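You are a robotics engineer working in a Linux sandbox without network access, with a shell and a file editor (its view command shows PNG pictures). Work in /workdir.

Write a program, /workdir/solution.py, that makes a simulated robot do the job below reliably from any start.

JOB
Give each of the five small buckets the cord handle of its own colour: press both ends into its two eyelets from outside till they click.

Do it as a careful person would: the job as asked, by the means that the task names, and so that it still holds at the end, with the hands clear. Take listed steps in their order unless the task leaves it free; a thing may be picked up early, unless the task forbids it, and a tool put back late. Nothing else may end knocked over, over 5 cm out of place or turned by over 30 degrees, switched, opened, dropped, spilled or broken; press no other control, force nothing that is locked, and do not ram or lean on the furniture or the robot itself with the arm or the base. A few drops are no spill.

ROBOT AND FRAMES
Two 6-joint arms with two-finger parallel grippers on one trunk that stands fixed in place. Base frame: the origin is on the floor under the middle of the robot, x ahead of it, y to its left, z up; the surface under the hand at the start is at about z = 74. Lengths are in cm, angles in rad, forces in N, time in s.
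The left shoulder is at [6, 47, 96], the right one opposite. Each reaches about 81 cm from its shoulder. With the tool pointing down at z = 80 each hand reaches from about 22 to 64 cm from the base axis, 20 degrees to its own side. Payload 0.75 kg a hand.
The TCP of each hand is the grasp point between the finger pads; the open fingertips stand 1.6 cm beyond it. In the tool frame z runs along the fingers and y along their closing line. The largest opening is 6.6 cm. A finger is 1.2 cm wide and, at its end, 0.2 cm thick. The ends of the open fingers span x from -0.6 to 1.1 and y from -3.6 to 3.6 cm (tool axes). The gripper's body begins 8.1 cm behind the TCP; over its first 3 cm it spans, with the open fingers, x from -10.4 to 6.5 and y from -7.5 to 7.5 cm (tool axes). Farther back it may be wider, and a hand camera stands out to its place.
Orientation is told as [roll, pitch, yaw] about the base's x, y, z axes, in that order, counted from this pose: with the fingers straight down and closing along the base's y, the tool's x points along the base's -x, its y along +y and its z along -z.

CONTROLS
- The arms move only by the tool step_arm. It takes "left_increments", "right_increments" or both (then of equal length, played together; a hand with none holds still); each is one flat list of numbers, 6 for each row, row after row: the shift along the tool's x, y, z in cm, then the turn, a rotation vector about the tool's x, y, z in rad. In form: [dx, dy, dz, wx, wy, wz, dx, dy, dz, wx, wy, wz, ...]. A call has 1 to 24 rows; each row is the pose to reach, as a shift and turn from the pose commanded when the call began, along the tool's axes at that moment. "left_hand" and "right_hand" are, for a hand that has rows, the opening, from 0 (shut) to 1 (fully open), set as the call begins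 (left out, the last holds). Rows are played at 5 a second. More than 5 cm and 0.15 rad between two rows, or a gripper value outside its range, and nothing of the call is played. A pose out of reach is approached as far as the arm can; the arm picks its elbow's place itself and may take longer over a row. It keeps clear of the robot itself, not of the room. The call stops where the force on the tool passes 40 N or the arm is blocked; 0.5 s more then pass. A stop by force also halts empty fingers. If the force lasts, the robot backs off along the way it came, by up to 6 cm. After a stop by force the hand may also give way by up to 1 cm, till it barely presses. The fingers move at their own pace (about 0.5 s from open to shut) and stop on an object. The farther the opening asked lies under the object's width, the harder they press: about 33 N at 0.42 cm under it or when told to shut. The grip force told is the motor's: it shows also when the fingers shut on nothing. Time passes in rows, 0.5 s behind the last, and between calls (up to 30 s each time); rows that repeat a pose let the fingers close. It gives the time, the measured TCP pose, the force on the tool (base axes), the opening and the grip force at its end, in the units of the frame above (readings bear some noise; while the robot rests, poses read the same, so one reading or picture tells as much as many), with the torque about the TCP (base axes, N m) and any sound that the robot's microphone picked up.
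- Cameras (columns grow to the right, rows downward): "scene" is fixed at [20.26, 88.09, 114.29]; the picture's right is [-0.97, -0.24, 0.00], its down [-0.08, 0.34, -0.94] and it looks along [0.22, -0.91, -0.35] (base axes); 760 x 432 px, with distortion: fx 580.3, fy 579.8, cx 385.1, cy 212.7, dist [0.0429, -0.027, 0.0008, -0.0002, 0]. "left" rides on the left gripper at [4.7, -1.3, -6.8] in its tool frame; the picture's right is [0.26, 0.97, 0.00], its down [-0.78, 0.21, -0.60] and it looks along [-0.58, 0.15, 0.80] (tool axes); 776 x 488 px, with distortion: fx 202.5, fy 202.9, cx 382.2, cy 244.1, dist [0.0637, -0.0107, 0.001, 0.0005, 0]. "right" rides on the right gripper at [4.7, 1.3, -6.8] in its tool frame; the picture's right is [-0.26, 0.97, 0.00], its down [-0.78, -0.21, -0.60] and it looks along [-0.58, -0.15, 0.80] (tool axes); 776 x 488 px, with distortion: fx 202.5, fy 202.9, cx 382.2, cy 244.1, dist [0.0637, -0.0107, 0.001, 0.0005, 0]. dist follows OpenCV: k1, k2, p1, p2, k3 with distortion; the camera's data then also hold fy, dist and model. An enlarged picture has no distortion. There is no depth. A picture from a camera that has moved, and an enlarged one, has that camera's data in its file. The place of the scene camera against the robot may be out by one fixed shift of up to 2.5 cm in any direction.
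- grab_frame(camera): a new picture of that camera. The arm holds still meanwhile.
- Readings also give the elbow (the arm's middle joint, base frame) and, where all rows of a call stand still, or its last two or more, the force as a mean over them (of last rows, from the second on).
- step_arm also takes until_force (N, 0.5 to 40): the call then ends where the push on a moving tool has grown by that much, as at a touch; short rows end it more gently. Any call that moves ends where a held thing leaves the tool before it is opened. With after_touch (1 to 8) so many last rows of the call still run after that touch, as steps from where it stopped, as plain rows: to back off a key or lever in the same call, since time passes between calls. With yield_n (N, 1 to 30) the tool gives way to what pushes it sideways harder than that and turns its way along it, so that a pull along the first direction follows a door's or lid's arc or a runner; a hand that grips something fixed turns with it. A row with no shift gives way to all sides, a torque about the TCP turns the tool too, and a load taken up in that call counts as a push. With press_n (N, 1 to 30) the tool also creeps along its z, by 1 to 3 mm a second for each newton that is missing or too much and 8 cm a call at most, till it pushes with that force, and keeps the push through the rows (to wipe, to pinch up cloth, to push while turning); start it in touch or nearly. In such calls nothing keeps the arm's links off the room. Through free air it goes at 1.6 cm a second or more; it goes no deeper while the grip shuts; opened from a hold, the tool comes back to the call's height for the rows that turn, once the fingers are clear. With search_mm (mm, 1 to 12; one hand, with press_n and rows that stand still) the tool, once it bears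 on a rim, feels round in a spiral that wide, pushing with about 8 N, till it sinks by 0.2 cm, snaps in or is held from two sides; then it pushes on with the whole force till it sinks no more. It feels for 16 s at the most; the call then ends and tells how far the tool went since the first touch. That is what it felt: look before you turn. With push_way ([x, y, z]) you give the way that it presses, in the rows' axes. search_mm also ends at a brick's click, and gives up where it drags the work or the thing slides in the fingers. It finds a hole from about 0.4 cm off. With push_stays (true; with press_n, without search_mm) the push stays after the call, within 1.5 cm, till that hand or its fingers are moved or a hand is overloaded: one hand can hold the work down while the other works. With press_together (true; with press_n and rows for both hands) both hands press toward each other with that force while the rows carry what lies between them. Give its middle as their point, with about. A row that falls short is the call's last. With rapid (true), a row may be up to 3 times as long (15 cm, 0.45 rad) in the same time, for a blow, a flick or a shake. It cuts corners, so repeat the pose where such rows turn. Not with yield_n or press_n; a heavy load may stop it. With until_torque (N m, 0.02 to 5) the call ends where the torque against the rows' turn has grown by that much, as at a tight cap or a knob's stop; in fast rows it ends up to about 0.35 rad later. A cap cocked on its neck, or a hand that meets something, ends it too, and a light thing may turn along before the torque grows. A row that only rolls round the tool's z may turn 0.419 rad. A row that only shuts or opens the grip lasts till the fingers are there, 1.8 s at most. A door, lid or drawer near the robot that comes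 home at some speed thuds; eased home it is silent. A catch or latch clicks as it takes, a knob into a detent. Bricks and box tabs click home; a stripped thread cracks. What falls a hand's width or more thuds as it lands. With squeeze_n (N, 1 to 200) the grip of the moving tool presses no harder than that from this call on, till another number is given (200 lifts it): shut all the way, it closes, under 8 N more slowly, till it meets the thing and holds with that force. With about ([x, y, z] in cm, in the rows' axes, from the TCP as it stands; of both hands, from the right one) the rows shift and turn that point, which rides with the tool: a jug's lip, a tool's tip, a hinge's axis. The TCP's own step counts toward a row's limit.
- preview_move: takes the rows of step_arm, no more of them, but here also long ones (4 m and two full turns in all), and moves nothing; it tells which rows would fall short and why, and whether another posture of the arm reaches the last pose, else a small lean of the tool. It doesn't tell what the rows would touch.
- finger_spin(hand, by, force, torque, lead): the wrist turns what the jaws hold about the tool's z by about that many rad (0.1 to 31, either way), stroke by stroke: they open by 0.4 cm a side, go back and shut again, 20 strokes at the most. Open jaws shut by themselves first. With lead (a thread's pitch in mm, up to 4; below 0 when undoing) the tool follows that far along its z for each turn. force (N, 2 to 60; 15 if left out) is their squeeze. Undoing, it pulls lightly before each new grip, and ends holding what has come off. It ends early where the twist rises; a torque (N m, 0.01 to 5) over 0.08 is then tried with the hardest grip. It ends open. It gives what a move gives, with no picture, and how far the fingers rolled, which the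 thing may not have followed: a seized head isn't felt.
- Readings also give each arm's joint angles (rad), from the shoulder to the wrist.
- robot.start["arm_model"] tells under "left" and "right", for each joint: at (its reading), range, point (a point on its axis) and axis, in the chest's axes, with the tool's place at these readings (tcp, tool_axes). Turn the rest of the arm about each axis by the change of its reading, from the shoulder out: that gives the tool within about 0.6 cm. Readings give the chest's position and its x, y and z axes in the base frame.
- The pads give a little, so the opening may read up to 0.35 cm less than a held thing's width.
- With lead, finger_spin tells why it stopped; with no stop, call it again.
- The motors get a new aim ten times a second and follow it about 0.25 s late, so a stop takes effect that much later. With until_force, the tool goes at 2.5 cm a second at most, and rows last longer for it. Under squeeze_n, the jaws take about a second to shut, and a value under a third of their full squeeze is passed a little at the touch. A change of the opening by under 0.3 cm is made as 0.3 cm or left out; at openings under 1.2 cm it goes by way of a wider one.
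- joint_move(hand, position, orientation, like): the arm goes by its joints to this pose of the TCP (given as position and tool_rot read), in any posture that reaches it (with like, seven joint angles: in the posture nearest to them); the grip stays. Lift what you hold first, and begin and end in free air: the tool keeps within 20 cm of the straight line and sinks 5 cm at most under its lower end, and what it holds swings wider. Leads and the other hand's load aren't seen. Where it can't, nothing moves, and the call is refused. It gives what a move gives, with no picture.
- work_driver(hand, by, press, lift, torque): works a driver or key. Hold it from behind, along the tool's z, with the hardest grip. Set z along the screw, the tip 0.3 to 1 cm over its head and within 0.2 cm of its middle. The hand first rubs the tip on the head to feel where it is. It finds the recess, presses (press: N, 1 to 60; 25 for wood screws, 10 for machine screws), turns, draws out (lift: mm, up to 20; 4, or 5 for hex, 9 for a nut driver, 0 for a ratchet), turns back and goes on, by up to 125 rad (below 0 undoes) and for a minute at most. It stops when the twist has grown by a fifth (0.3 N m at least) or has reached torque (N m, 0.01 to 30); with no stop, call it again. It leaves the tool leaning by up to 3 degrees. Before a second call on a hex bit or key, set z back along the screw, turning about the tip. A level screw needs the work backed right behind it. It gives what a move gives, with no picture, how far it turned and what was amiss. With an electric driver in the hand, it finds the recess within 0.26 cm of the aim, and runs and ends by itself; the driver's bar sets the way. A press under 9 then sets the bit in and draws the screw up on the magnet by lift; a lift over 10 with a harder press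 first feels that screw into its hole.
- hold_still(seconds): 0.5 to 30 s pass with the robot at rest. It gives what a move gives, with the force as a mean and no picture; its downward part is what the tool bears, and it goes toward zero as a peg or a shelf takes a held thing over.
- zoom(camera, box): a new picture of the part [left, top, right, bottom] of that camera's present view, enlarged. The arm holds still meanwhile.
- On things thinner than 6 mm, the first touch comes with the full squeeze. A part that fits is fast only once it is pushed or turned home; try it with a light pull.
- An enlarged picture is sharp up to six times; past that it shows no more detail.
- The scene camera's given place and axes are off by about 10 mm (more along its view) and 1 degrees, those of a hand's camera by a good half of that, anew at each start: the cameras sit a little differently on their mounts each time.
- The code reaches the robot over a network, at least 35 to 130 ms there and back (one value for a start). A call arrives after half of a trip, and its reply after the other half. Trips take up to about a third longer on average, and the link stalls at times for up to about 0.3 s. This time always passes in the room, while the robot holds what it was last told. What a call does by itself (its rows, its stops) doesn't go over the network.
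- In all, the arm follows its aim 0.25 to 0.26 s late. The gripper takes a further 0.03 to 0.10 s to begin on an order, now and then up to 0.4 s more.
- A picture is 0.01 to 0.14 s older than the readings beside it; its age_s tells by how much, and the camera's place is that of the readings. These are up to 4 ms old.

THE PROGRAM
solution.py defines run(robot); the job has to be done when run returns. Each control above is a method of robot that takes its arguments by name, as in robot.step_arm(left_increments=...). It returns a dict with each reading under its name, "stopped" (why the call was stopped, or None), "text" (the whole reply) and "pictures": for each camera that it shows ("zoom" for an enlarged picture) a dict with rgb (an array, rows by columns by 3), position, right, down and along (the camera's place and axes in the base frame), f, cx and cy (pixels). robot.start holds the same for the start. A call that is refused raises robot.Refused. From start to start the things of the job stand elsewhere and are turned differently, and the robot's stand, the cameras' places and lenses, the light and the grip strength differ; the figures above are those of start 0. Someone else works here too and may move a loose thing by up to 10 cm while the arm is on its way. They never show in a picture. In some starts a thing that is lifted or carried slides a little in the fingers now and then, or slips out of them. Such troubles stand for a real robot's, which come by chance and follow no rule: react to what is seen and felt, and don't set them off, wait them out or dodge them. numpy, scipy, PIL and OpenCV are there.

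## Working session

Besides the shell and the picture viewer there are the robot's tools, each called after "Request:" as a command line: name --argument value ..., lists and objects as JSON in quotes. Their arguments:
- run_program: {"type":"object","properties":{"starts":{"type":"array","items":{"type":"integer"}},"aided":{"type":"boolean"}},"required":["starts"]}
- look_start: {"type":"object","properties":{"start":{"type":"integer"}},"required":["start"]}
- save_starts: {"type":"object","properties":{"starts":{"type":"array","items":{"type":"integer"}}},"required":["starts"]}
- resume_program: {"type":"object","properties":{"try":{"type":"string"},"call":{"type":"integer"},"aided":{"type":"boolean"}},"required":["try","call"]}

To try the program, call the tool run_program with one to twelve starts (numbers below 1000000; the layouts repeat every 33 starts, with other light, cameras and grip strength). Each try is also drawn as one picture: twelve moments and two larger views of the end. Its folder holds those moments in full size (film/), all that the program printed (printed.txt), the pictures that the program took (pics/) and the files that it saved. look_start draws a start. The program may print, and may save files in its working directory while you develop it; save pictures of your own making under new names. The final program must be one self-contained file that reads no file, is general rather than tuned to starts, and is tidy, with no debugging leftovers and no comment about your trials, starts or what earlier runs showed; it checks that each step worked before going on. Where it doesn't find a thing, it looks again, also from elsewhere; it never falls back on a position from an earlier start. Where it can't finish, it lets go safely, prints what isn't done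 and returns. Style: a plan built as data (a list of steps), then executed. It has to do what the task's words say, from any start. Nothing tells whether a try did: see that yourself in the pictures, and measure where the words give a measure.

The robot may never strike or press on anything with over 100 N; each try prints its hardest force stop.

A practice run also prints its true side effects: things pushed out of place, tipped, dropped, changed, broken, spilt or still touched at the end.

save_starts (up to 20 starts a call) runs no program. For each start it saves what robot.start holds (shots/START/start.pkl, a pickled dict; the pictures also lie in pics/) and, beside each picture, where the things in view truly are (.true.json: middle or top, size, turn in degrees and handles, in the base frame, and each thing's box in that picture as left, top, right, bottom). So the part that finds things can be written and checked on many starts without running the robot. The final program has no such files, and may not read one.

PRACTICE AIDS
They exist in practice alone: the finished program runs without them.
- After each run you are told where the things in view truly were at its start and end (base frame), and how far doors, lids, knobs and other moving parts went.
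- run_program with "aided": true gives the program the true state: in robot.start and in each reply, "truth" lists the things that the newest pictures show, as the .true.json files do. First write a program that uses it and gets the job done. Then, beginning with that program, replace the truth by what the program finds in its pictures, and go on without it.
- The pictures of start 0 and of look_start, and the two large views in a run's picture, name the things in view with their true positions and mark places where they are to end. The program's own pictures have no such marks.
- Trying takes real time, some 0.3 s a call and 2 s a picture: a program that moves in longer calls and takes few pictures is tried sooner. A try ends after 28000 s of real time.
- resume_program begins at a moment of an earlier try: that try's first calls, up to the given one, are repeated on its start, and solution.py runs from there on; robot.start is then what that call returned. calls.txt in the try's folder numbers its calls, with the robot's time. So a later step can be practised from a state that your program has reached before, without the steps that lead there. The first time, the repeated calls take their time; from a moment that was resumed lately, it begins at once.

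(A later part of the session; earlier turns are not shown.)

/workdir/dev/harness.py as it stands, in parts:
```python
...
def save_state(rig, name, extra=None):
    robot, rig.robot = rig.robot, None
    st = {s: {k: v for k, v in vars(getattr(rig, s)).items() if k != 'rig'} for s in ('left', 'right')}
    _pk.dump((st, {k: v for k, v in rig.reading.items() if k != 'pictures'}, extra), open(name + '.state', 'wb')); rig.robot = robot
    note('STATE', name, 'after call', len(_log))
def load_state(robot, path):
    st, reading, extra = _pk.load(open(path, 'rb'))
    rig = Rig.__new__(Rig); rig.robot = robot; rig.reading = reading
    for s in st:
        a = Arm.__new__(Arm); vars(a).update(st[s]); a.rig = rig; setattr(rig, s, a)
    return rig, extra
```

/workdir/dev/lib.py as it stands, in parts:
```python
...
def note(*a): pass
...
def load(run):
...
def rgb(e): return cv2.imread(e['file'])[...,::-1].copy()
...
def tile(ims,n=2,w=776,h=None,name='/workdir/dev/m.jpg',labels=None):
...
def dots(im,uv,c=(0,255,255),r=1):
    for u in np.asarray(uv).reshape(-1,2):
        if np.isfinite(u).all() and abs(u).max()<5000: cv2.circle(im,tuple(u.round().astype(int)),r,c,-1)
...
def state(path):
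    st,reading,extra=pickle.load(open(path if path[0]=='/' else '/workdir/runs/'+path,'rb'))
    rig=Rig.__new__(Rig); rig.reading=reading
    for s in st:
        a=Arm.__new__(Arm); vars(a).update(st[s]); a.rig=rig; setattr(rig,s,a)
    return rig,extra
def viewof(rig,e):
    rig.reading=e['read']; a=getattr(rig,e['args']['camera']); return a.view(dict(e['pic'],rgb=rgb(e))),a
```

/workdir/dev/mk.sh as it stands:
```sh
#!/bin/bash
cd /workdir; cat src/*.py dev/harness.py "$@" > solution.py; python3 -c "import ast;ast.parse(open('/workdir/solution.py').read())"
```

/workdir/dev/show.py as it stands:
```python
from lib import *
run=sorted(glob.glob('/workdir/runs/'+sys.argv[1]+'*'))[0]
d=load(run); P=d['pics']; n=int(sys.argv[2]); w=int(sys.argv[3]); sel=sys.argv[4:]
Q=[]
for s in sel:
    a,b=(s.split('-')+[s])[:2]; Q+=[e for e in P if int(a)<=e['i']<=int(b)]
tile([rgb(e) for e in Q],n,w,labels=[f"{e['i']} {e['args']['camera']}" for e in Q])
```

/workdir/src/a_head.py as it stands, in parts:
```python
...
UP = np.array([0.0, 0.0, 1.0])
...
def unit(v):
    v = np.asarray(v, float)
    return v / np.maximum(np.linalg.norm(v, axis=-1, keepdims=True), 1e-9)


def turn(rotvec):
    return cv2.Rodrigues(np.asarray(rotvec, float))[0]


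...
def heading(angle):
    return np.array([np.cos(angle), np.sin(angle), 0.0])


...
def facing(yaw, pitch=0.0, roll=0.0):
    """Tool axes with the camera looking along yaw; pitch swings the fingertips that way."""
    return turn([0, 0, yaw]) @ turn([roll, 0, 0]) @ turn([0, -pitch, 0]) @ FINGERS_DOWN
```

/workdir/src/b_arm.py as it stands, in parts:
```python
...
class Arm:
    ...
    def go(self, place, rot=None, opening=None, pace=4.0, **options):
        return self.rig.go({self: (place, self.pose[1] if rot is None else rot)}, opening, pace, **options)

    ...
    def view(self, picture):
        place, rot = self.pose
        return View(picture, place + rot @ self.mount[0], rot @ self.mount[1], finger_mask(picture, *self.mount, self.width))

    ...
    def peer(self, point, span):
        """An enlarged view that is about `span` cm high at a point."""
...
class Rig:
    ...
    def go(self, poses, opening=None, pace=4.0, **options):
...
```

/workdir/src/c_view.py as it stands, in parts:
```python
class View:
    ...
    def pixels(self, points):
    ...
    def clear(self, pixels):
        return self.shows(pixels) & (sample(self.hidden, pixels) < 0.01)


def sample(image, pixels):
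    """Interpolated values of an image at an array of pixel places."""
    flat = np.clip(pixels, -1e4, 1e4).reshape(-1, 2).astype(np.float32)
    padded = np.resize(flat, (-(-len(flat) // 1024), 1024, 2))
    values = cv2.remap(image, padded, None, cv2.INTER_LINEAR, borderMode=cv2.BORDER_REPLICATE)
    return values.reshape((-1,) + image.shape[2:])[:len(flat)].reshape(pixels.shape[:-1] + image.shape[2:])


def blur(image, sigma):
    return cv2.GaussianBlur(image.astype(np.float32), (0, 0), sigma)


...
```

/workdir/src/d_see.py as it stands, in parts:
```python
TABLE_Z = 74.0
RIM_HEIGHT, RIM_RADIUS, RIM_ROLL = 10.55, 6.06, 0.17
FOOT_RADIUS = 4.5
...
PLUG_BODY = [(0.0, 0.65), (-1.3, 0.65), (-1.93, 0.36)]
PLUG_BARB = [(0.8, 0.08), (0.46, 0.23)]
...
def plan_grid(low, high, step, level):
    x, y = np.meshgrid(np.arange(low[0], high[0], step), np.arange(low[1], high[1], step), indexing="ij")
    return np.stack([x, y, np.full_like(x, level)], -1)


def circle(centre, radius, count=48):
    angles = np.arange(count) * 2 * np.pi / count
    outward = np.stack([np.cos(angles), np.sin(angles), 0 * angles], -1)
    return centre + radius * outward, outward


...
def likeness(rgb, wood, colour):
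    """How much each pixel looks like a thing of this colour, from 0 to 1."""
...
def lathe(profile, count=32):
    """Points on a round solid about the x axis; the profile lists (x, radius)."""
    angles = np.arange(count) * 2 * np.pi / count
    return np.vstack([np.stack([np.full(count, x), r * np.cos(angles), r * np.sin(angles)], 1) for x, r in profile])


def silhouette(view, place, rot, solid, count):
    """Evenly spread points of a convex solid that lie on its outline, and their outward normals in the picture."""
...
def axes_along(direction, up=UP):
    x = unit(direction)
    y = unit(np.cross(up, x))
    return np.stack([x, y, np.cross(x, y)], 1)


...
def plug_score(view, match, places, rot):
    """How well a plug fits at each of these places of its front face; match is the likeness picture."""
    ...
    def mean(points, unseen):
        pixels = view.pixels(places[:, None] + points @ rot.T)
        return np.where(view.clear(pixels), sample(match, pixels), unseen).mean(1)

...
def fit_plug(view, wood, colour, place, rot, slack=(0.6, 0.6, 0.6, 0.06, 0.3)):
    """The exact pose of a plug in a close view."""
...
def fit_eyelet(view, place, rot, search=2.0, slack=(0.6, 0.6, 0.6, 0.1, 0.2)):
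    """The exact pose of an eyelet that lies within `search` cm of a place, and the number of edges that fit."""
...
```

```bash
cd /workdir && cat dev/e3.py dev/e4.py dev/e5.py; for r in runs/022_*; do echo $r; grep -A8 calibration $r/log.txt | head -8 | tr '\n' ' ' | cut -c1-420; echo; grep mount $r/log.txt | tr '\n' ' '; echo; done
```

```text
def _main(robot):
    rig,(e,Q,held)=load_state(robot,'/workdir/runs/015_start0/s6.state'); L,R=rig.left,rig.right
    ax=unit([-.99,0,.14]); tip=held+.8*ax; r0=R.pose[0]
    for k in (0,):
        p,r=L.aim; p2,r2=R.aim
        a=[L.told]; b=[R.told]
        rep=rig.step(left_increments=L.rows(a),right_increments=R.rows(b)); L.aim=a[0]; R.aim=b[0]; p,r=L.pose
        note(Q.T@(e-p-r@tip),'F',L.read('contact_force'),R.read('contact_force'),'R moved',R.pose[0]-r0,L.width,R.width,rep['stopped'],rep.get('heard'))
    L.peer(e,4); R.grip(4); p,r=R.pose; R.go(p+[0,0,5],r); R.go([35,-12,98],facing(1.57,.6),6.6); c=np.array([35.5,0,87.5]); v=R.peer(c,18); note(fit_rim(v,c)); L.peer(e,4)
    p,r=L.pose; L.go(p+[3,8,1],turn([0,.3,0])@r); c+=[3,8,1]; v=R.peer(c,18); note(fit_rim(v,c)); robot.grab_frame(camera='scene')
    robot.hold_still(seconds=20); v=R.peer(c,18); note(fit_rim(v,c))
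    L.go(p+[5,8,0],r); c+=[2,0,0]; v=R.peer(c,18); note(fit_rim(v,c))
    L.go(p+[5,8,-3],r); L.grip(3); p,r=L.pose; L.go(p-6*r[:,2]+[0,1,0],r); L.look();  c+=[0,0,-3]; v=R.peer(c,18); note(fit_rim(v,c)); robot.grab_frame(camera='scene')
    L.go([36,24,98],facing(-1.57)); L.look(); L.peer(c+[0,6,-1.3],8)
    save_state(rig,'s7',(c,))
def _main(robot):
    rig,(c,held)=load_state(robot,'/workdir/runs/019_start0/s2.state'); L,R=rig.left,rig.right
    for a in (L,R): a.lag=np.array([[-2.5, 0, -7, -1, -5, -2], [2.5, 0, 6, 1, 2, 2]]) / 1000
    L.go([34,22,126],turn([0,-.8,0])@facing(1.57,.25)); rig.reading=robot.hold_still(seconds=3)
    Q=axes_along(-UP,heading(0)); q=np.array([34,20,94.]); v=R.peer(q,12); m=likeness(blur(v.rgb,.7),R.wood,'orange'); P=q+np.mgrid[-4:4:.15,-2:2.1:2,-4:4:.15].reshape(3,-1).T
    s=plug_score(v,m,P,Q); q,Q,n=fit_plug(v,R.wood,'orange',P[s.argmax()],Q,(1,1,1,.2,.2)); note(s.max(),q,Q[:,0],n)
    rot=facing(1.9-np.pi,.4-np.pi/2); want=np.array([-1.0,0,1.1])
    for d in (4,0):
        R.go(q-rot@(want+[0,0,d]),rot,3.5); v=R.peer(q,4); m=likeness(blur(v.rgb,.7),R.wood,'orange'); P=q+np.mgrid[-1:1:.1,-1:1.1:1,-1:1:.1].reshape(3,-1).T
        q,Q,n=fit_plug(v,R.wood,'orange',P[plug_score(v,m,P,Q).argmax()],Q,(1,1,1,.1,.1)); p,r=R.pose; note(q,n,r.T@(q-p),r.T@Q[:,0])
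    rig.nudge({R:(want,q)},.15,2); v=R.peer(q,4); q,Q,n=fit_plug(v,R.wood,'orange',q,Q,(1,1,1,.1,.1)); p,r=R.pose; note(q,n,r.T@(q-p),r.T@Q[:,0])
    heldR=(r.T@(q-p),r.T@Q[:,0]); R.grip(0); note(R.width); R.peer(q,4); robot.grab_frame(camera='scene')
    rig.go({L:([33,22,110],facing(.8,.3,.3)),R:([33,6,98],facing(-.8,-.2,.2))}); robot.grab_frame(camera='scene')
    rig.go({L:([30,c[1]+10.5,92],facing(0,.3)),R:([30,c[1]-10.5,92],facing(0,.4))}); robot.grab_frame(camera='scene')
    rl,rr=facing(-1.57,.25,.2),facing(1.57,.4,-.55); note(rl[:,2],rr[:,2])
    rig.go({L:([31,c[1]+10.5,86],rl),R:([31,c[1]-10.5,86],rr)}); robot.grab_frame(camera='scene')
    save_state(rig,'s3',(c,held,heldR))
    rig.go({L:([c[0]-.2,c[1]+10.5,84.2],rl),R:([c[0]-.5,c[1]-10,84.2],rr)},pace=1.5); robot.grab_frame(camera='scene'); L.look(); R.look()
    L.peer(c+[0,6,-1.3],5); R.peer(c+[0,-6,-1.3],5)
    save_state(rig,'s4',(c,held,heldR))
def _main(robot):
    rig,(c,held,heldR)=load_state(robot,'/workdir/runs/020_start0/s3.state'); L,R=rig.left,rig.right
    rng=np.random.default_rng(0); out=[]
    rig.go({L:([38,c[1]+9,96],L.pose[1]),R:([38,c[1]-9,96],R.pose[1])})
    home={a:a.pose[0] for a in (L,R)}
    for mode in range(5):
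        E=[]
        for k in range(24):
            T={a:home[a]+rng.uniform(-.35,.35,3) for a in (L,R)}; orders={}; goals={}
            for a in T:
                jac=a.jacobian()*[1,0,1,1,1,1]; dq=np.linalg.solve(jac.T@jac+.1*np.eye(6),jac[:3].T@(T[a]-a.pose[0])); goals[a]=a.joints+dq
                orders[a]=goals[a]+a.lead(goals[a],np.clip(dq/.003,-1,1)/2+.5)
                if mode>=3: orders[a][1]=goals[a][1]-.002
            n=(1,1,4,1,1)[mode]; rep=(0,3,0,0,3)[mode]
            rig.play({a:a.route(orders[a],n)+a.route(orders[a],1)*rep for a in T})
            e=np.r_[L.pose[0]-T[L],R.pose[0]-T[R]]; ej=np.r_[L.joints-goals[L],R.joints-goals[R]]
            rig.reading=robot.hold_still(seconds=1)
            E.append(np.r_[e,np.r_[L.pose[0]-T[L],R.pose[0]-T[R]]-e,ej*1000])
        E=np.array(E); note(mode,'mean',E.mean(0).round(2)); note(mode,'std ',E.std(0).round(2)); out.append(E)
    np.save('E.npy',out)
runs/022_start13
[36] calibration [[ 0.001  0.006  0.002 -0.021  0.047  0.002]  [ 0.008  0.002  0.01  -0.013  0.014  0.064]] 0.814585695305171 [7 6 3 6 7] [[ 49.482  20.31 ]  [ 50.494  40.956]  [ 59.377 -33.897]  [ 50.832   3.092]  [ 51.87  -11.884]] [36] STATE s1 after call 36 

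[18] mount [ 4.724 -0.952 -6.588] 1.0 [35] mount [ 4.73   1.804 -6.901] 1.0 
runs/022_start17
[36] calibration [[-0.009  0.004  0.003 -0.008  0.01  -0.024]  [-0.013 -0.003  0.007  0.057 -0.024  0.092]] 0.2868487782367279 [6 6 7 8 7] [[ 44.116  39.56 ]  [ 56.638  23.561]  [ 43.607 -31.05 ]  [ 56.683 -12.732]  [ 51.748   3.47 ]] [36] STATE s1 after call 36 

[18] mount [ 4.198 -1.532 -7.369] 1.0 [35] mount [ 4.516  0.728 -6.884] 1.0 
runs/022_start20
[36] calibration [[-0.01  -0.001  0.008  0.025 -0.019  0.02 ]  [-0.011  0.004  0.002  0.047 -0.02  -0.041]] 0.2538557950527639 [8 3 6 6 6] [[ 56.543  17.02 ]  [ 65.125  34.238]  [ 49.241 -35.683]  [ 59.702 -16.498]  [ 57.031  -1.731]] [36] STATE s1 after call 36 

[18] mount [ 4.048 -1.315 -5.846] 1.0 [35] mount [ 3.978  1.354 -6.743] 1.0 
runs/022_start22
[36] calibration [[-0.005 -0.     0.006  0.015 -0.022 -0.008]  [ 0.022  0.003  0.006 -0.06  -0.036 -0.082]] 0.28309406612855215 [8 6 6 6 7] [[ 57.246 -18.802]  [ 62.788 -34.206]  [ 43.334  30.701]  [ 56.509  14.77 ]  [ 51.997  -2.081]] [36] STATE s1 after call 36 

[18] mount [ 4.779 -1.513 -7.272] 1.0 [35] mount [ 4.386  1.32  -6.838] 1.0 
runs/022_start29
[36] calibration [[ 0.02   0.008 -0.001 -0.024 -0.021  0.032]  [ 0.001  0.007  0.002 -0.039  0.016 -0.007]] 0.2906244305774917 [6 8 6 5 7] [[ 47.593  30.227]  [ 52.35   11.28 ]  [ 59.651 -44.017]  [ 52.532 -24.406]  [ 51.443  -7.521]] [36] STATE s1 after call 36 

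[18] mount [ 4.708 -1.398 -7.472] 1.0 [35] mount [ 4.093  1.728 -6.515] 1.0 
runs/022_start3
[36] calibration [[ 0.045  0.016 -0.008 -0.154 -0.006  0.062]  [ 0.008 -0.     0.005 -0.005 -0.023 -0.008]] 0.4196454960270192 [5 5 6 6 6] [[ 45.118 -21.225]  [ 47.955  -3.721]  [ 43.704  50.194]  [ 49.844  28.786]  [ 46.831  13.423]] [36] STATE s1 after call 36 

[18] mount [ 4.82  -1.024 -6.504] 1.0 [35] mount [ 4.19   1.111 -6.546] 1.0 
runs/022_start30
[36] calibration [[-0.012 -0.001  0.006  0.017 -0.009 -0.082]  [ 0.001  0.005  0.001  0.022 -0.04  -0.051]] 0.3108137506433108 [6 6 5 7 9] [[ 55.837  16.049]  [ 60.635  35.787]  [ 47.583 -39.371]  [ 52.125  -1.604]  [ 52.272 -17.137]] [36] STATE s1 after call 36 

[18] mount [ 4.376 -1.413 -7.099] 1.0 [35] mount [ 4.29   1.687 -6.401] 1.0 
runs/022_start31
[36] calibration [[ 0.012 -0.003  0.014 -0.039  0.001  0.03 ]  [ 0.037  0.003  0.004 -0.071 -0.029 -0.079]] 0.3317118552997736 [3 7 4 4 4] [[ 53.843 -25.021]  [ 51.312  13.141]  [ 56.728  -2.267]  [ 62.035  47.025]  [ 56.251  31.108]] [36] STATE s1 after call 36 

[18] mount [ 4.142 -1.38  -6.484] 1.0 [35] mount [ 3.947  1.693 -7.181] 1.0 
runs/022_start35
[36] calibration [[-0.007 -0.001  0.005  0.002 -0.003  0.037]  [-0.002  0.002  0.002  0.018 -0.033  0.025]] 0.24299806827094111 [5 8 5 6 5] [[ 53.908 -25.859]  [ 53.595  -9.698]  [ 50.293  42.003]  [ 46.928   8.281]  [ 53.436  23.601]] [36] STATE s1 after call 36 

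[18] mount [ 4.892 -0.735 -8.012] 1.0 [35] mount [ 4.241  0.888 -6.461] 1.0 
runs/022_start43
[36] calibration [[-0.     0.008 -0.002 -0.005  0.001 -0.029]  [-0.002 -0.001  0.01   0.01  -0.02  -0.067]] 0.22261100521648844 [4 6 4 6 7] [[ 59.018  24.437]  [ 51.174  40.713]  [ 59.7   -29.284]  [ 56.8     3.086]  [ 55.807 -11.429]] [36] STATE s1 after call 36 

[18] mount [ 4.548 -0.77  -7.025] 1.0 [35] mount [ 4.511  1.69  -6.584] 1.0 
runs/022_start5
[36] calibration [[-0.02  -0.002  0.01   0.039  0.017 -0.019]  [-0.004  0.002  0.008  0.018 -0.008  0.024]] 0.33979836378425093 [5 7 5 8 6] [[ 53.477  23.18 ]  [ 44.427  40.889]  [ 52.736 -34.466]  [ 51.546 -10.987]  [ 51.454   3.114]] [36] STATE s1 after call 36 

[18] mount [ 3.723 -1.088 -6.159] 1.0 [35] mount [ 4.812  1.536 -6.507] 1.0 
runs/022_start8
[36] calibration [[-0.012  0.002  0.003  0.056 -0.038 -0.014]  [ 0.027  0.011 -0.006 -0.105 -0.001 -0.018]] 0.330431765224849 [6 8 6 6 5] [[ 52.186 -38.607]  [ 56.942 -20.397]  [ 48.232  31.627]  [ 55.841  13.327]  [ 57.109  -2.764]] [36] STATE s1 after call 36 

[18] mount [ 4.341 -0.632 -7.16 ] 1.0 [35] mount [ 4.573  1.563 -7.064] 1.0 
```

```bash
cd /workdir/dev && python3 show.py 022_start29 4 420 1-200
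```

```text
(no output)
```

View /workdir/dev/m.jpg

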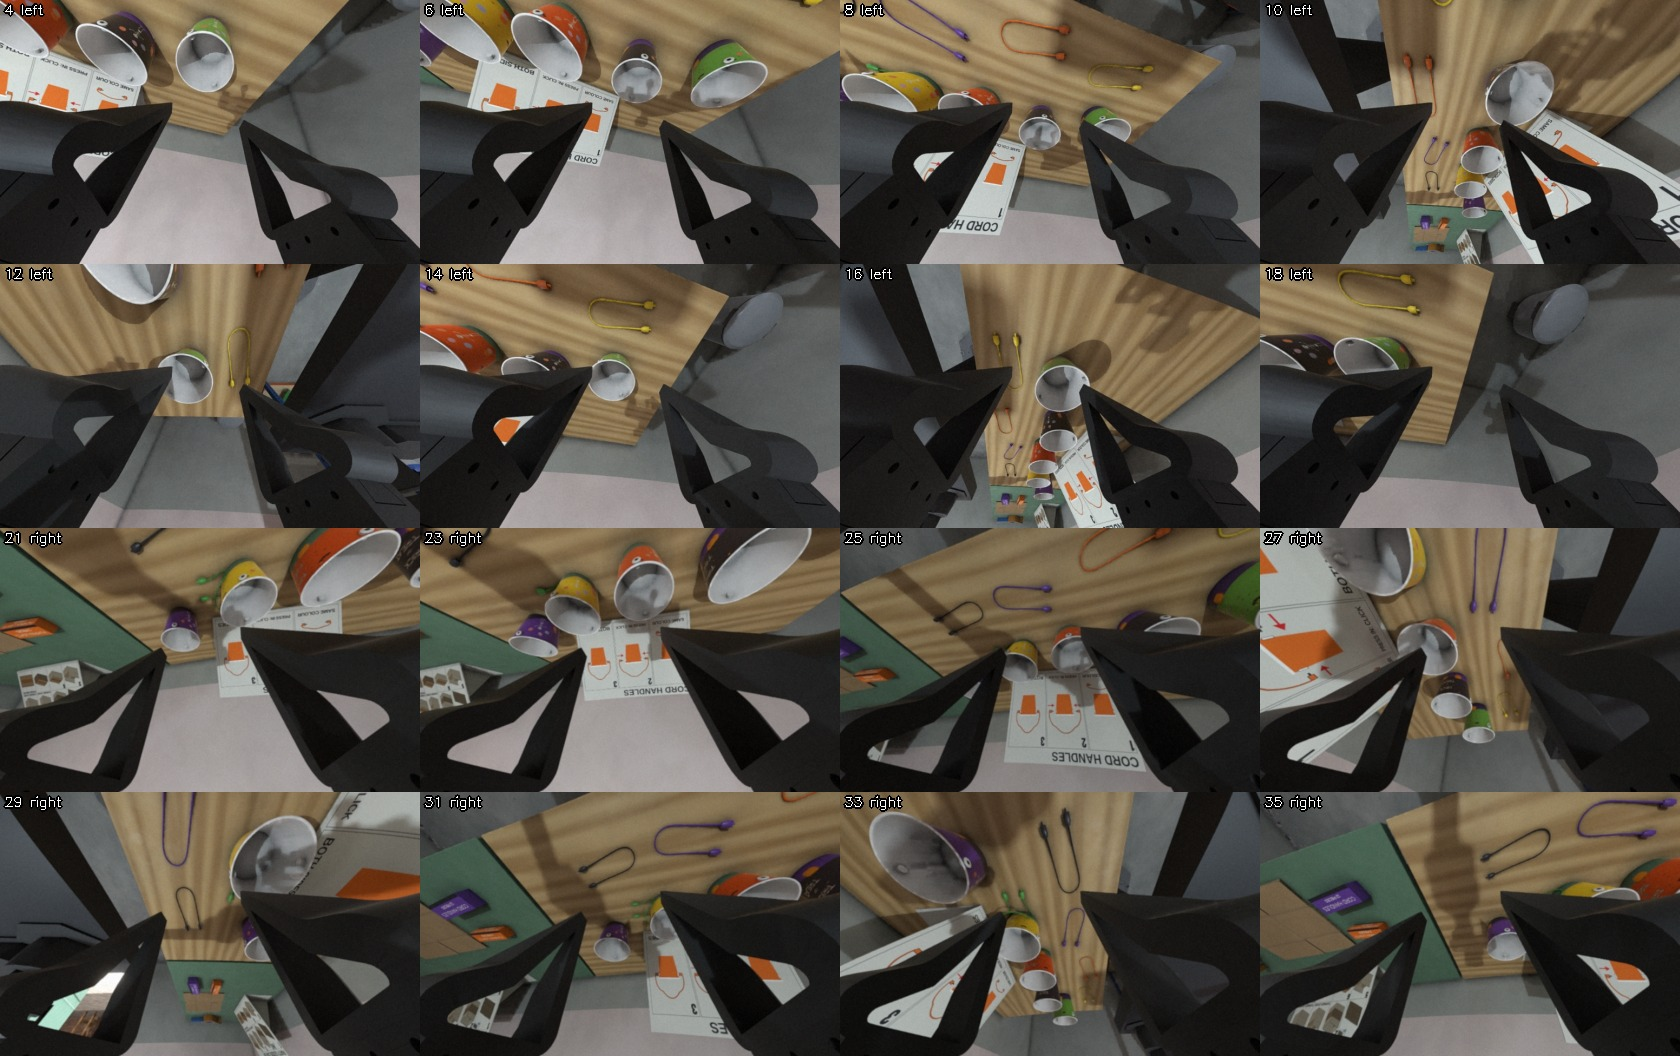

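```bash
cd /workdir/dev && cat > t11.py <<'E'
from lib import *
ims=[];lab=[]
for run in sorted(glob.glob('/workdir/runs/022_*')):
    d=load(run); rig,B=state(run+'/s1.state'); n=int(run.split('start')[1])
    grid=plan_grid((12,-75),(88,75),.2,TABLE_Z); acc=[];W=[]
    for e in d['pics']:
        v,a=viewof(rig,e); px=v.pixels(grid); ray=v.place-grid
        ok=v.clear(px)&((grid-v.place)@v.axes[:,2]>1)
        for b in B:
            for h in np.linspace(0,RIM_HEIGHT,6):
                q=grid+ray*(h/ray[...,2:]); ok&=np.linalg.norm(q[...,:2]-b,axis=-1)>FOOT_RADIUS+(RIM_RADIUS-FOOT_RADIUS)*h/RIM_HEIGHT+.5
        acc.append(sample(v.rgb,px)); W.append(ok*unit(ray)[...,2])
    acc=np.array(acc);W=np.array(W); k=W.argmax(0); im=np.take_along_axis(acc,k[None,...,None],0)[0]*(W.max(0)>0)[...,None]
    im=np.ascontiguousarray(im.astype(np.uint8))
    for b in B: cv2.circle(im,(int((b[1]+75)/.2),int((b[0]-12)/.2)),30,(255,255,255),1)
    for x in (20,30,40,50,60,70,80): cv2.line(im,(0,int((x-12)/.2)),(15,int((x-12)/.2)),(255,255,255),1)
    ims.append(im[::-1,::-1]); lab.append(n)
tile(ims,3,570,289,labels=lab)
E
python3 t11.py
```

```text
(no output)
```

View /workdir/dev/m.jpg

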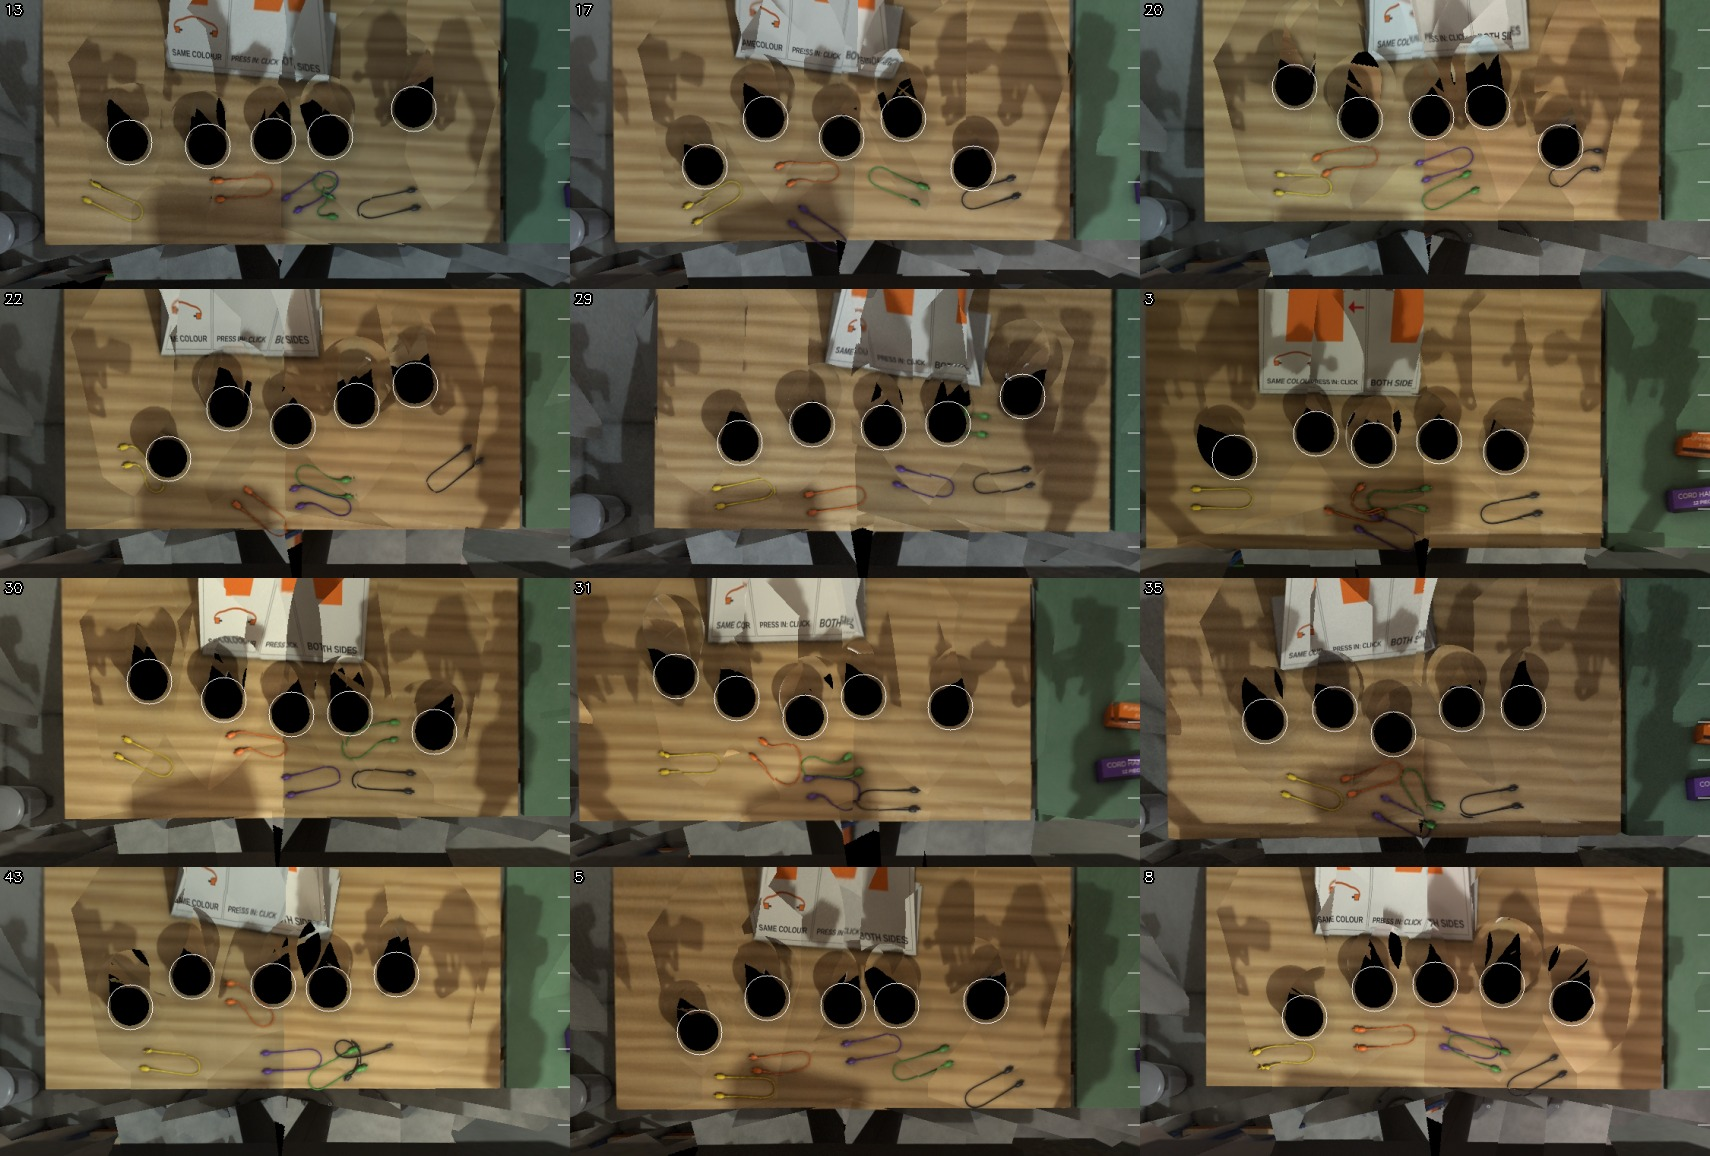

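```bash
cd /workdir/dev && cat ../runs/020_start0/log.txt | cut -c1-200; tail -32 ../runs/020_start0/calls.txt | cut -c1-100; python3 show.py 020_start0 4 420 1-200
```

```text
[2] go left [ 34  22 126] err [ 0.08 -0.89 -0.82] F [ 2.9 -3.7  4.3] w 1.12
[4] 0.9998152 [34.533 18.735 93.31 ] [-0.044  0.05  -0.998] 49
[5] go right [35.9 14.7 96.2] err [-0.04  0.03  0.19] F [-5.1 -5.5  0.9] w 3.49
[6] [34.521 18.644 93.194] 44 [-1.335 -0.035  5.11 ] [-0.899 -0.017  0.438]
[7] go right [34.7 18.1 94.5] err [-0.1  -0.1   0.27] F [-4.8 -5.6  0.3] w 3.49
[8] [34.675 18.43  93.264] 38 [-1.253  0.193  1.012] [-0.889 -0.019  0.458]
[8] nudge right [ 0.24 -0.11 -0.2 ]
[9] nudge right [0.1  0.06 0.72]
[11] [34.685 18.575 93.131] 35 [-0.33   0.112  1.072] [-0.881  0.014  0.474]
[12] 1.15
[15] go left [ 33  22 110] err [ 0.04 -0.1   0.  ] F [-0.3  0.9  0.7] w 1.12
[15] go right [33  6 98] err [0.07 0.13 0.25] F [6.  7.6 1.6] w 1.15
[17] go left [30. 17. 92.] err [0.12 0.09 0.21] F [ 2.3 -3.2 -1.1] w 1.12
[17] go right [30. -4. 92.] err [0.04 0.07 0.1 ] F [ 2.4  5.2 -0.2] w 1.15
[18] [ 0.193 -0.247 -0.95 ] [ 0.482  0.389 -0.785]
[19] go left [31. 17. 86.] err [ 0.06 -0.04  0.06] F [-0.2 -1.8  2.3] w 1.12
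[19] go right [31. -4. 86.] err [-0.07 -0.06  0.04] F [ 0.5  5.  -2.2] w 1.15
[20] STATE s3 after call 20
[21] go left [40.3 17.  84.2] err [-0.13  0.05  0.07] F [-1.9  1.8  0. ] w 1.12
[21] go right [40.  -3.5 84.2] err [0.08 0.02 0.24] F [-2.3 -3.1  1.5] w 1.15
[26] STATE s4 after call 26
57 84.8 s step_arm
58 90.3 s step_arm
59 91.6 s step_arm
60 91.7 s grab_frame
61 97.2 s step_arm
62 97.3 s grab_frame
63 102.8 s step_arm
64 104.0 s step_arm
65 107.7 s hold_still
66 107.8 s zoom
67 109.3 s step_arm
68 109.5 s zoom
69 110.5 s step_arm
70 110.7 s zoom
71 111.7 s step_arm
72 112.5 s step_arm
73 112.7 s zoom
74 113.9 s step_arm
75 114.0 s zoom
76 114.2 s grab_frame
77 117.1 s step_arm
78 117.2 s grab_frame
79 119.5 s step_arm
80 119.6 s grab_frame
81 123.0 s step_arm
82 123.2 s grab_frame
83 125.2 s step_arm
84 125.3 s grab_frame
85 125.5 s grab_frame
86 125.7 s grab_frame
87 125.9 s zoom
88 126.1 s zoom
```

View /workdir/dev/m.jpg

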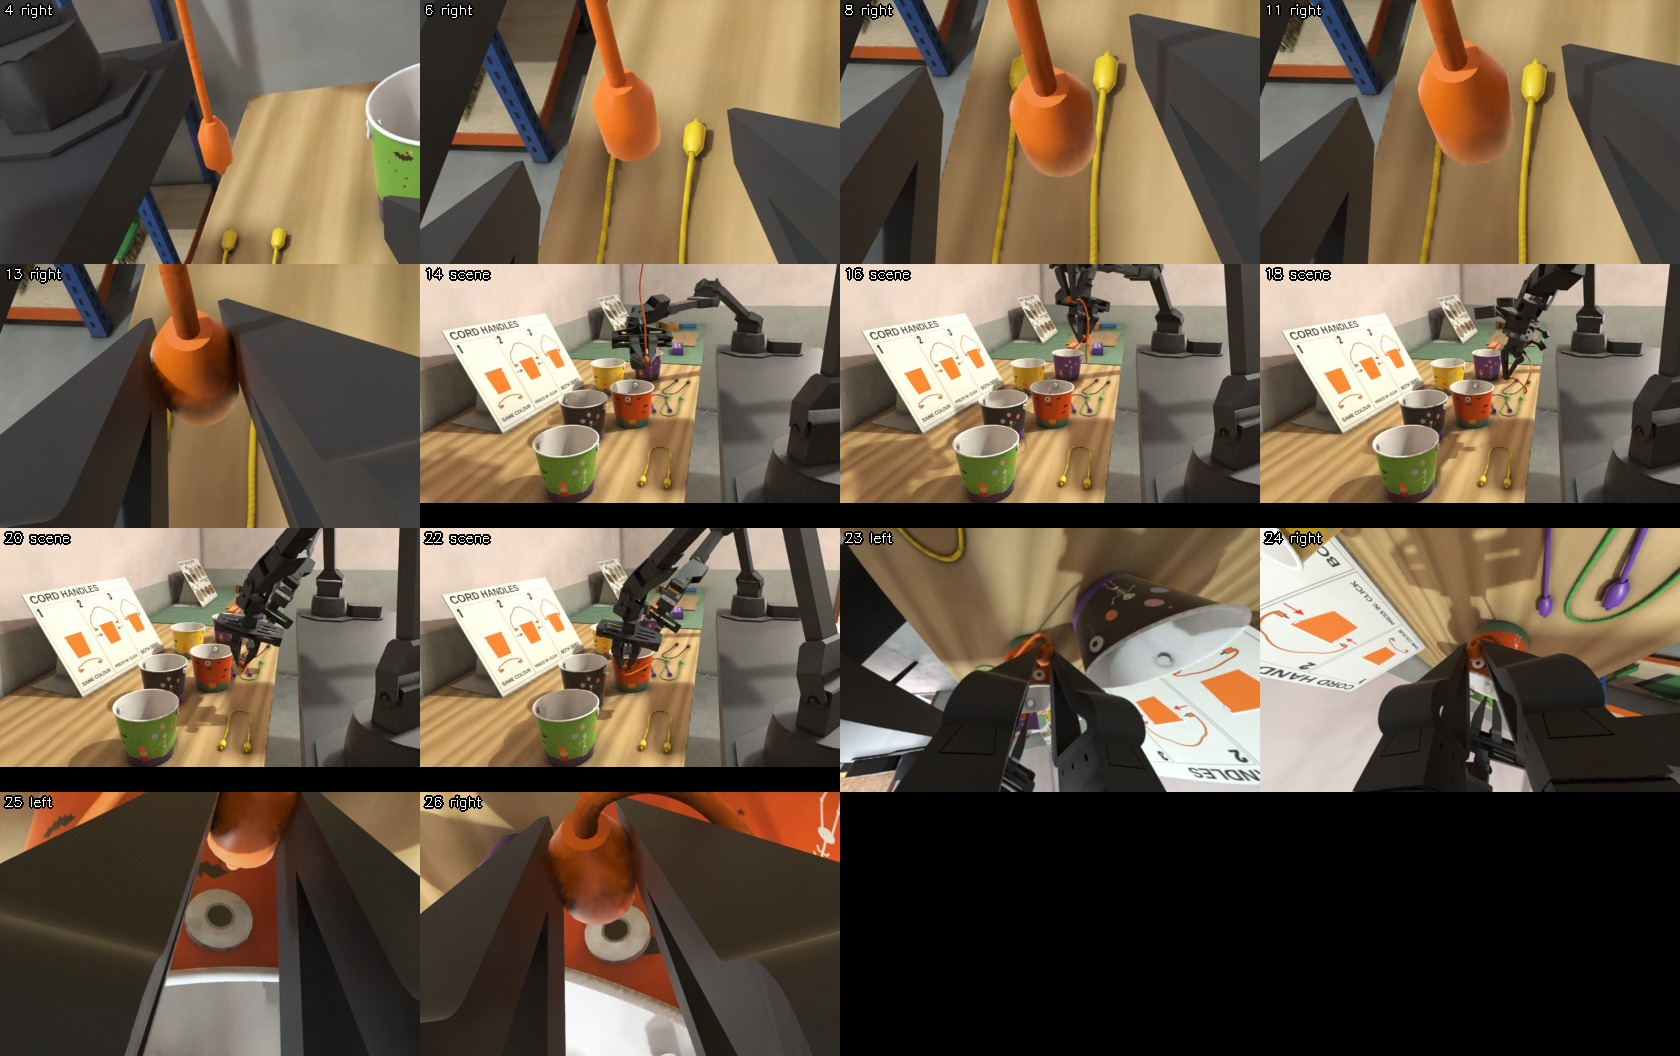

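```bash
cd /workdir/dev && cat > t12.py <<'E'
from lib import *
d=load('020_start0'); rig,(c,held,heldR)=state('020_start0/s4.state'); print(c,held,heldR,rig.left.lengths,rig.left.limits,rig.left.shoulder,rig.left.crook)
P={e['i']:e for e in d['pics']}
for i in (25,26):
    v,a=viewof(rig,P[i]); e,Q,n=fit_eyelet(v,c+[0,6*a.sign,-1.3],axes_along([0,a.sign,0])); print(e,Q[:,0],n)
ims=[]
for i in (13,26):
    v,a=viewof(rig,P[i]); p,r=a.pose
    q,Q,n=fit_plug(v,a.wood,'orange',p+r@(heldR[0]*[1,0,1]),r@axes_along(heldR[1]*[1,0,1],-UP),(.1,.02,.1,.05,.03)); print(r.T@(q-p),r.T@Q[:,0],n)
    im=rgb(P[i]); dots(im,v.pixels(q+lathe(PLUG_BODY+PLUG_BARB)@Q.T)); ims.append(im)
tile(ims,2)
E
python3 t12.py
```

```text
[40.5    6.5   84.376] [-1.005 -0.115  1.504] (array([-0.33 ,  0.112,  1.072]), array([-0.881,  0.014,  0.474])) [30.587 30.    19.971] [[-3.054  3.054]
 [-1.815  1.222]
 [ 0.035  3.107]
 [-3.054  3.054]
 [-1.833  2.199]
 [-3.054  3.054]] [ 6.02 47.   95.99] 0.19580172576606167
[40.594 12.932 83.115] [-0.04   0.999 -0.019] 42
[40.978  1.021 83.12 ] [ 0.063 -0.995  0.072] 25
[-0.365 -0.006  1.026] [-0.888  0.019  0.46 ] 6
[-0.331 -0.009  1.049] [-0.882  0.005  0.471] 4
```

View /workdir/dev/m.jpg

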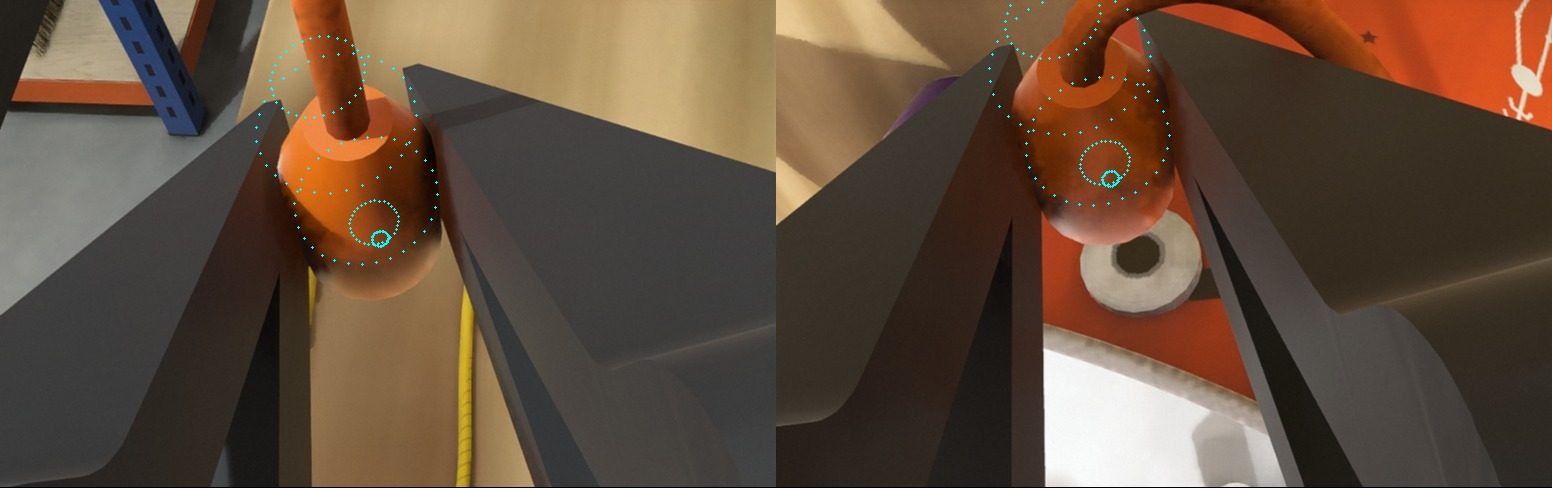

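```bash
cd /workdir && cat >> src/d_see.py <<'E'


def edge_field(view, sigma):
    """Direction and sureness of the colour edges, as the cosine and sine of twice their normal's angle."""
    down, right = np.gradient(blur(np.sqrt(view.rgb + 8), sigma), axis=(0, 1))
    xx, yy, xy = (right * right).sum(2), (down * down).sum(2), (right * down).sum(2)
    return (np.dstack([xx - yy, 2 * xy]) / (xx + yy + 3 * np.median(xx + yy) + 0.03 / sigma ** 2)[..., None]).astype(np.float32)


def fit_held(view, place, slope, spread):
    """Front face, slope and score of the plug between the fingers; the view is in tool axes."""
    start, sight = np.r_[place, slope], unit((place - view.place) * [1, 0, 1])
    steps = np.mgrid[-2:3, -2:3, -12:13].reshape(3, -1).T @ np.array([10 * sight, [0, 1, 0], 2.5 * np.cross(sight, [0, 1, 0])])
    for size, sigma in ((0.03, 4.0), (0.012, 2.0), (0.004, 1.2)):
        field, options = edge_field(view, sigma), []
        for tilt in slope + np.arange(-5, 6) * 3 * size:
            rot, places = turn([0, tilt + np.pi, 0]), place + size * steps
            outline, outline_normals = silhouette(view, place, rot, lathe(PLUG_BODY), 48)
            back, back_normals = silhouette(view, place, rot, lathe(PLUG_BODY[-1:]), 20)
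            points, normals = np.vstack([outline, back]) @ rot.T, np.vstack([outline_normals, back_normals])
            free = (np.abs(points[:, 1]) < 0.48) | (points[:, 0] + place[0] > 0.5)
            double = np.stack([normals[:, 0] ** 2 - normals[:, 1] ** 2, 2 * normals.prod(1)], 1)[free]
            scores = (sample(field, view.pixels(places[:, None] + points[free])) * double).sum(2).mean(1)
            odds = scores - 0.02 * (((places - start[:3]) / spread) ** 2).sum(1) - 0.1 * ((tilt - start[3]) / spread) ** 2
            options.append((odds.max(), places[odds.argmax()], tilt, float(scores[odds.argmax()])))
        _, place, slope, score = max(options, key=lambda option: option[0])
    return place, slope, score
E
cd dev && cat > t12.py <<'E'
from lib import *
import time
ims=[]
for run,st,ids,g in (('020_start0','s4',(8,11,13,26),([-.8,0,1.1],.45)),('019_start0','s2',None,([-1,0,1.3],.25))):
  d=load(run); rig,_=state(f'{run}/{st}.state'); P={e['i']:e for e in d['pics']}
  ids=ids or [i for i,e in P.items() if e['call']=='zoom' and e['args']['camera']=='left'][-2:]
  for i in ids:
    v,a=viewof(rig,P[i]); v.place,v.axes=a.mount; t=time.time()
    q,s,n=fit_held(v,np.array(g[0]),g[1],.5); print(i,q,s,n,time.time()-t)
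    im=rgb(P[i]); dots(im,v.pixels(q+lathe(PLUG_BODY+PLUG_BARB)@turn([0,s+np.pi,0]).T)); ims.append(im)
tile(ims,3,570)
E
python3 t12.py
```

```text
8 [-1.185  0.068  1.177] 0.504 0.24380790756645468 0.15632224082946777
11 [-0.5    0.092  1.255] 0.402 0.40757225153657684 0.16240763664245605
13 [-1.182 -0.068  1.663] 0.462 0.2933129109354733 0.1495685577392578
26 [-0.944  0.08   1.268] 0.48 0.5273870115229844 0.14963579177856445
22 [-1.084 -0.092  1.587] 0.20800000000000002 0.6027574092766079 0.14726471900939941
24 [-1.08   0.034  1.365] 0.178 0.6192589001602882 0.14659595489501953
```

View /workdir/dev/m.jpg

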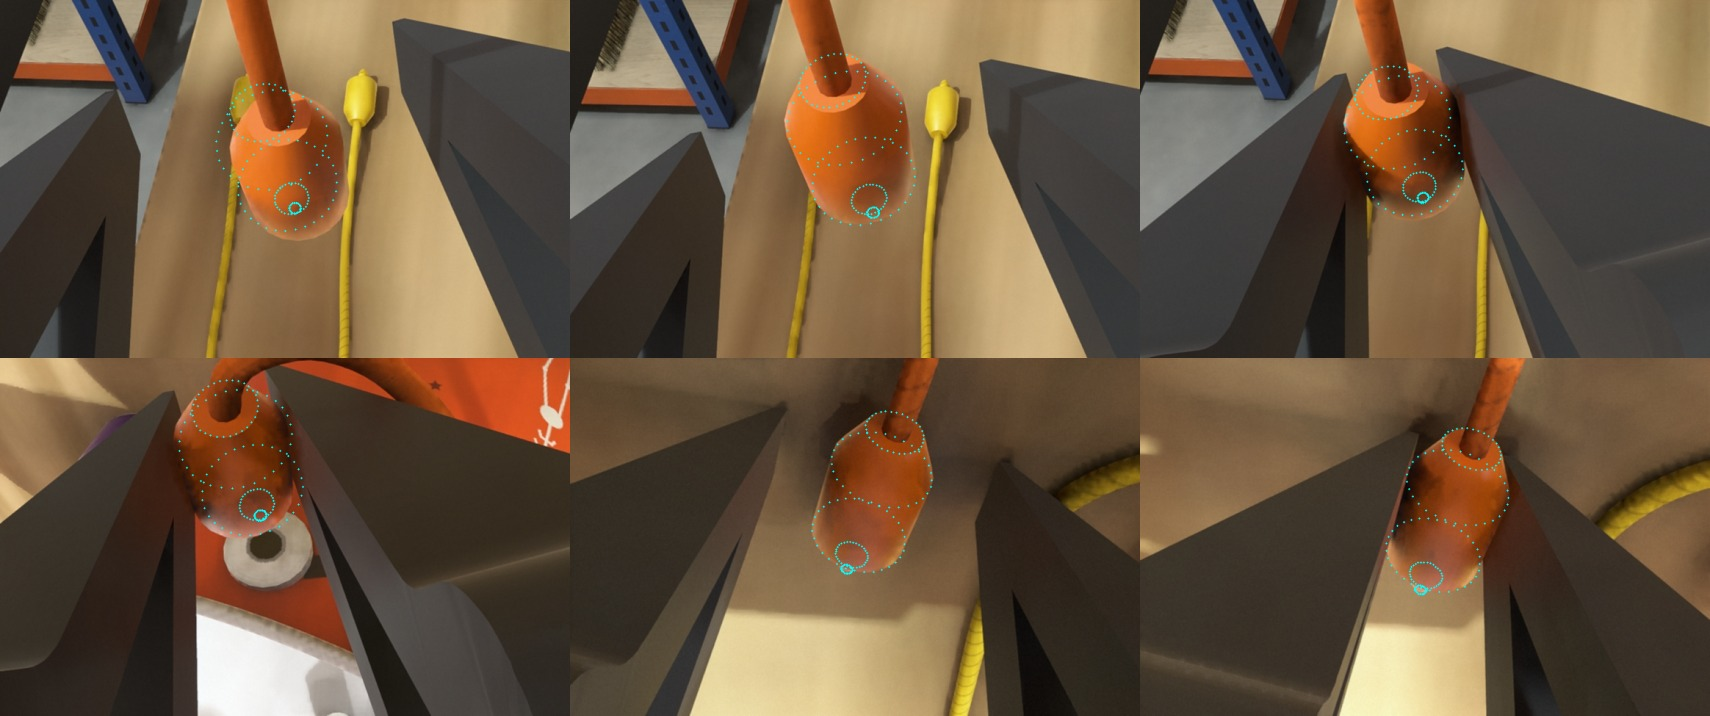

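```bash
cd /workdir && python3 -c "
import json
for t in json.load(open('shots/0/pics/000_scene.true.json'))['things']:
    if 'cord' in t['name'] or 'eye' in t['name']: print(t)
" | head -5; cat > dev/e7.py <<'E'
def _main(robot):
    rig,_=load_state(robot,'/workdir/runs/020_start0/s3.state'); L,R=rig.left,rig.right
    rig.reading=robot.hold_still(seconds=.5)
    import pickle
    log=pickle.load(open('/workdir/runs/020_start0/log.pkl','rb'))['log']
    old,_=load_state(robot,'/workdir/runs/019_start0/s2.state'); R.aim=old.right.aim
    q=np.array([34.5,18.6,93.2]); Q=axes_along(-UP,heading(0))
    for pitch,want in ((-.25,[1,0,3]),(-.25,[1.5,0,1.5]),(0,[1.5,0,1.5]),(0,[-1,0,1.1]),(.15,[-1,0,1.1]),(.3,[-1,0,1.1])):
        rot=facing(1.6-np.pi+.6,pitch-np.pi/2)
        try: R.go(q-rot@want,rot,5)
        except Trouble as e: note(e); continue
        rig.reading=robot.hold_still(seconds=1)
        v=R.peer(q+[0,0,.7],4); m=likeness(blur(v.rgb,.7),R.wood,'orange'); P=q+np.mgrid[-1:1:.1,-1:1.1:1,-1:1:.1].reshape(3,-1).T
        q,Q,n=fit_plug(v,R.wood,'orange',P[plug_score(v,m,P,Q).argmax()],Q,(1,1,1,.1,.1)); p,r=R.pose; note(q,n,r.T@(q-p),r.T@Q[:,0])
    save_state(rig,'s',q)
E
dev/mk.sh dev/e7.py
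```

```text
{'name': 'cord handle', 'centre': [31.6, -5.0, 74.3], 'corners': [[29.1, -12.0, 74.6], [33.7, -12.2, 74.6], [33.6, 0.4, 74.2], [30.0, 0.6, 74.2]], 'top_z': 74.6, 'box': [434, 241, 472, 276]}
{'name': 'cord end', 'centre': [29.0, -13.3, 74.6], 'size': [1.3, 1.3, 2.7], 'yaw': -2.0, 'tilt': 90, 'foot_top_z': [73.9, 75.3], 'box': [469, 237, 476, 247]}
{'name': 'cord end', 'centre': [33.6, -13.5, 74.6], 'size': [1.3, 1.3, 2.7], 'yaw': 178.0, 'tilt': 90, 'foot_top_z': [73.9, 75.3], 'box': [444, 235, 452, 244]}
{'name': 'cord handle', 'centre': [32.6, -22.9, 74.3], 'corners': [[28.2, -29.0, 74.6], [32.7, -30.4, 74.6], [36.0, -18.2, 74.2], [32.6, -17.1, 74.2]], 'top_z': 74.6, 'box': [438, 211, 484, 236]}
{'name': 'cord end', 'centre': [27.8, -30.1, 74.6], 'size': [1.3, 1.3, 2.7], 'yaw': -16.0, 'tilt': 90, 'foot_top_z': [74.0, 75.3], 'box': [481, 210, 489, 218]}
```

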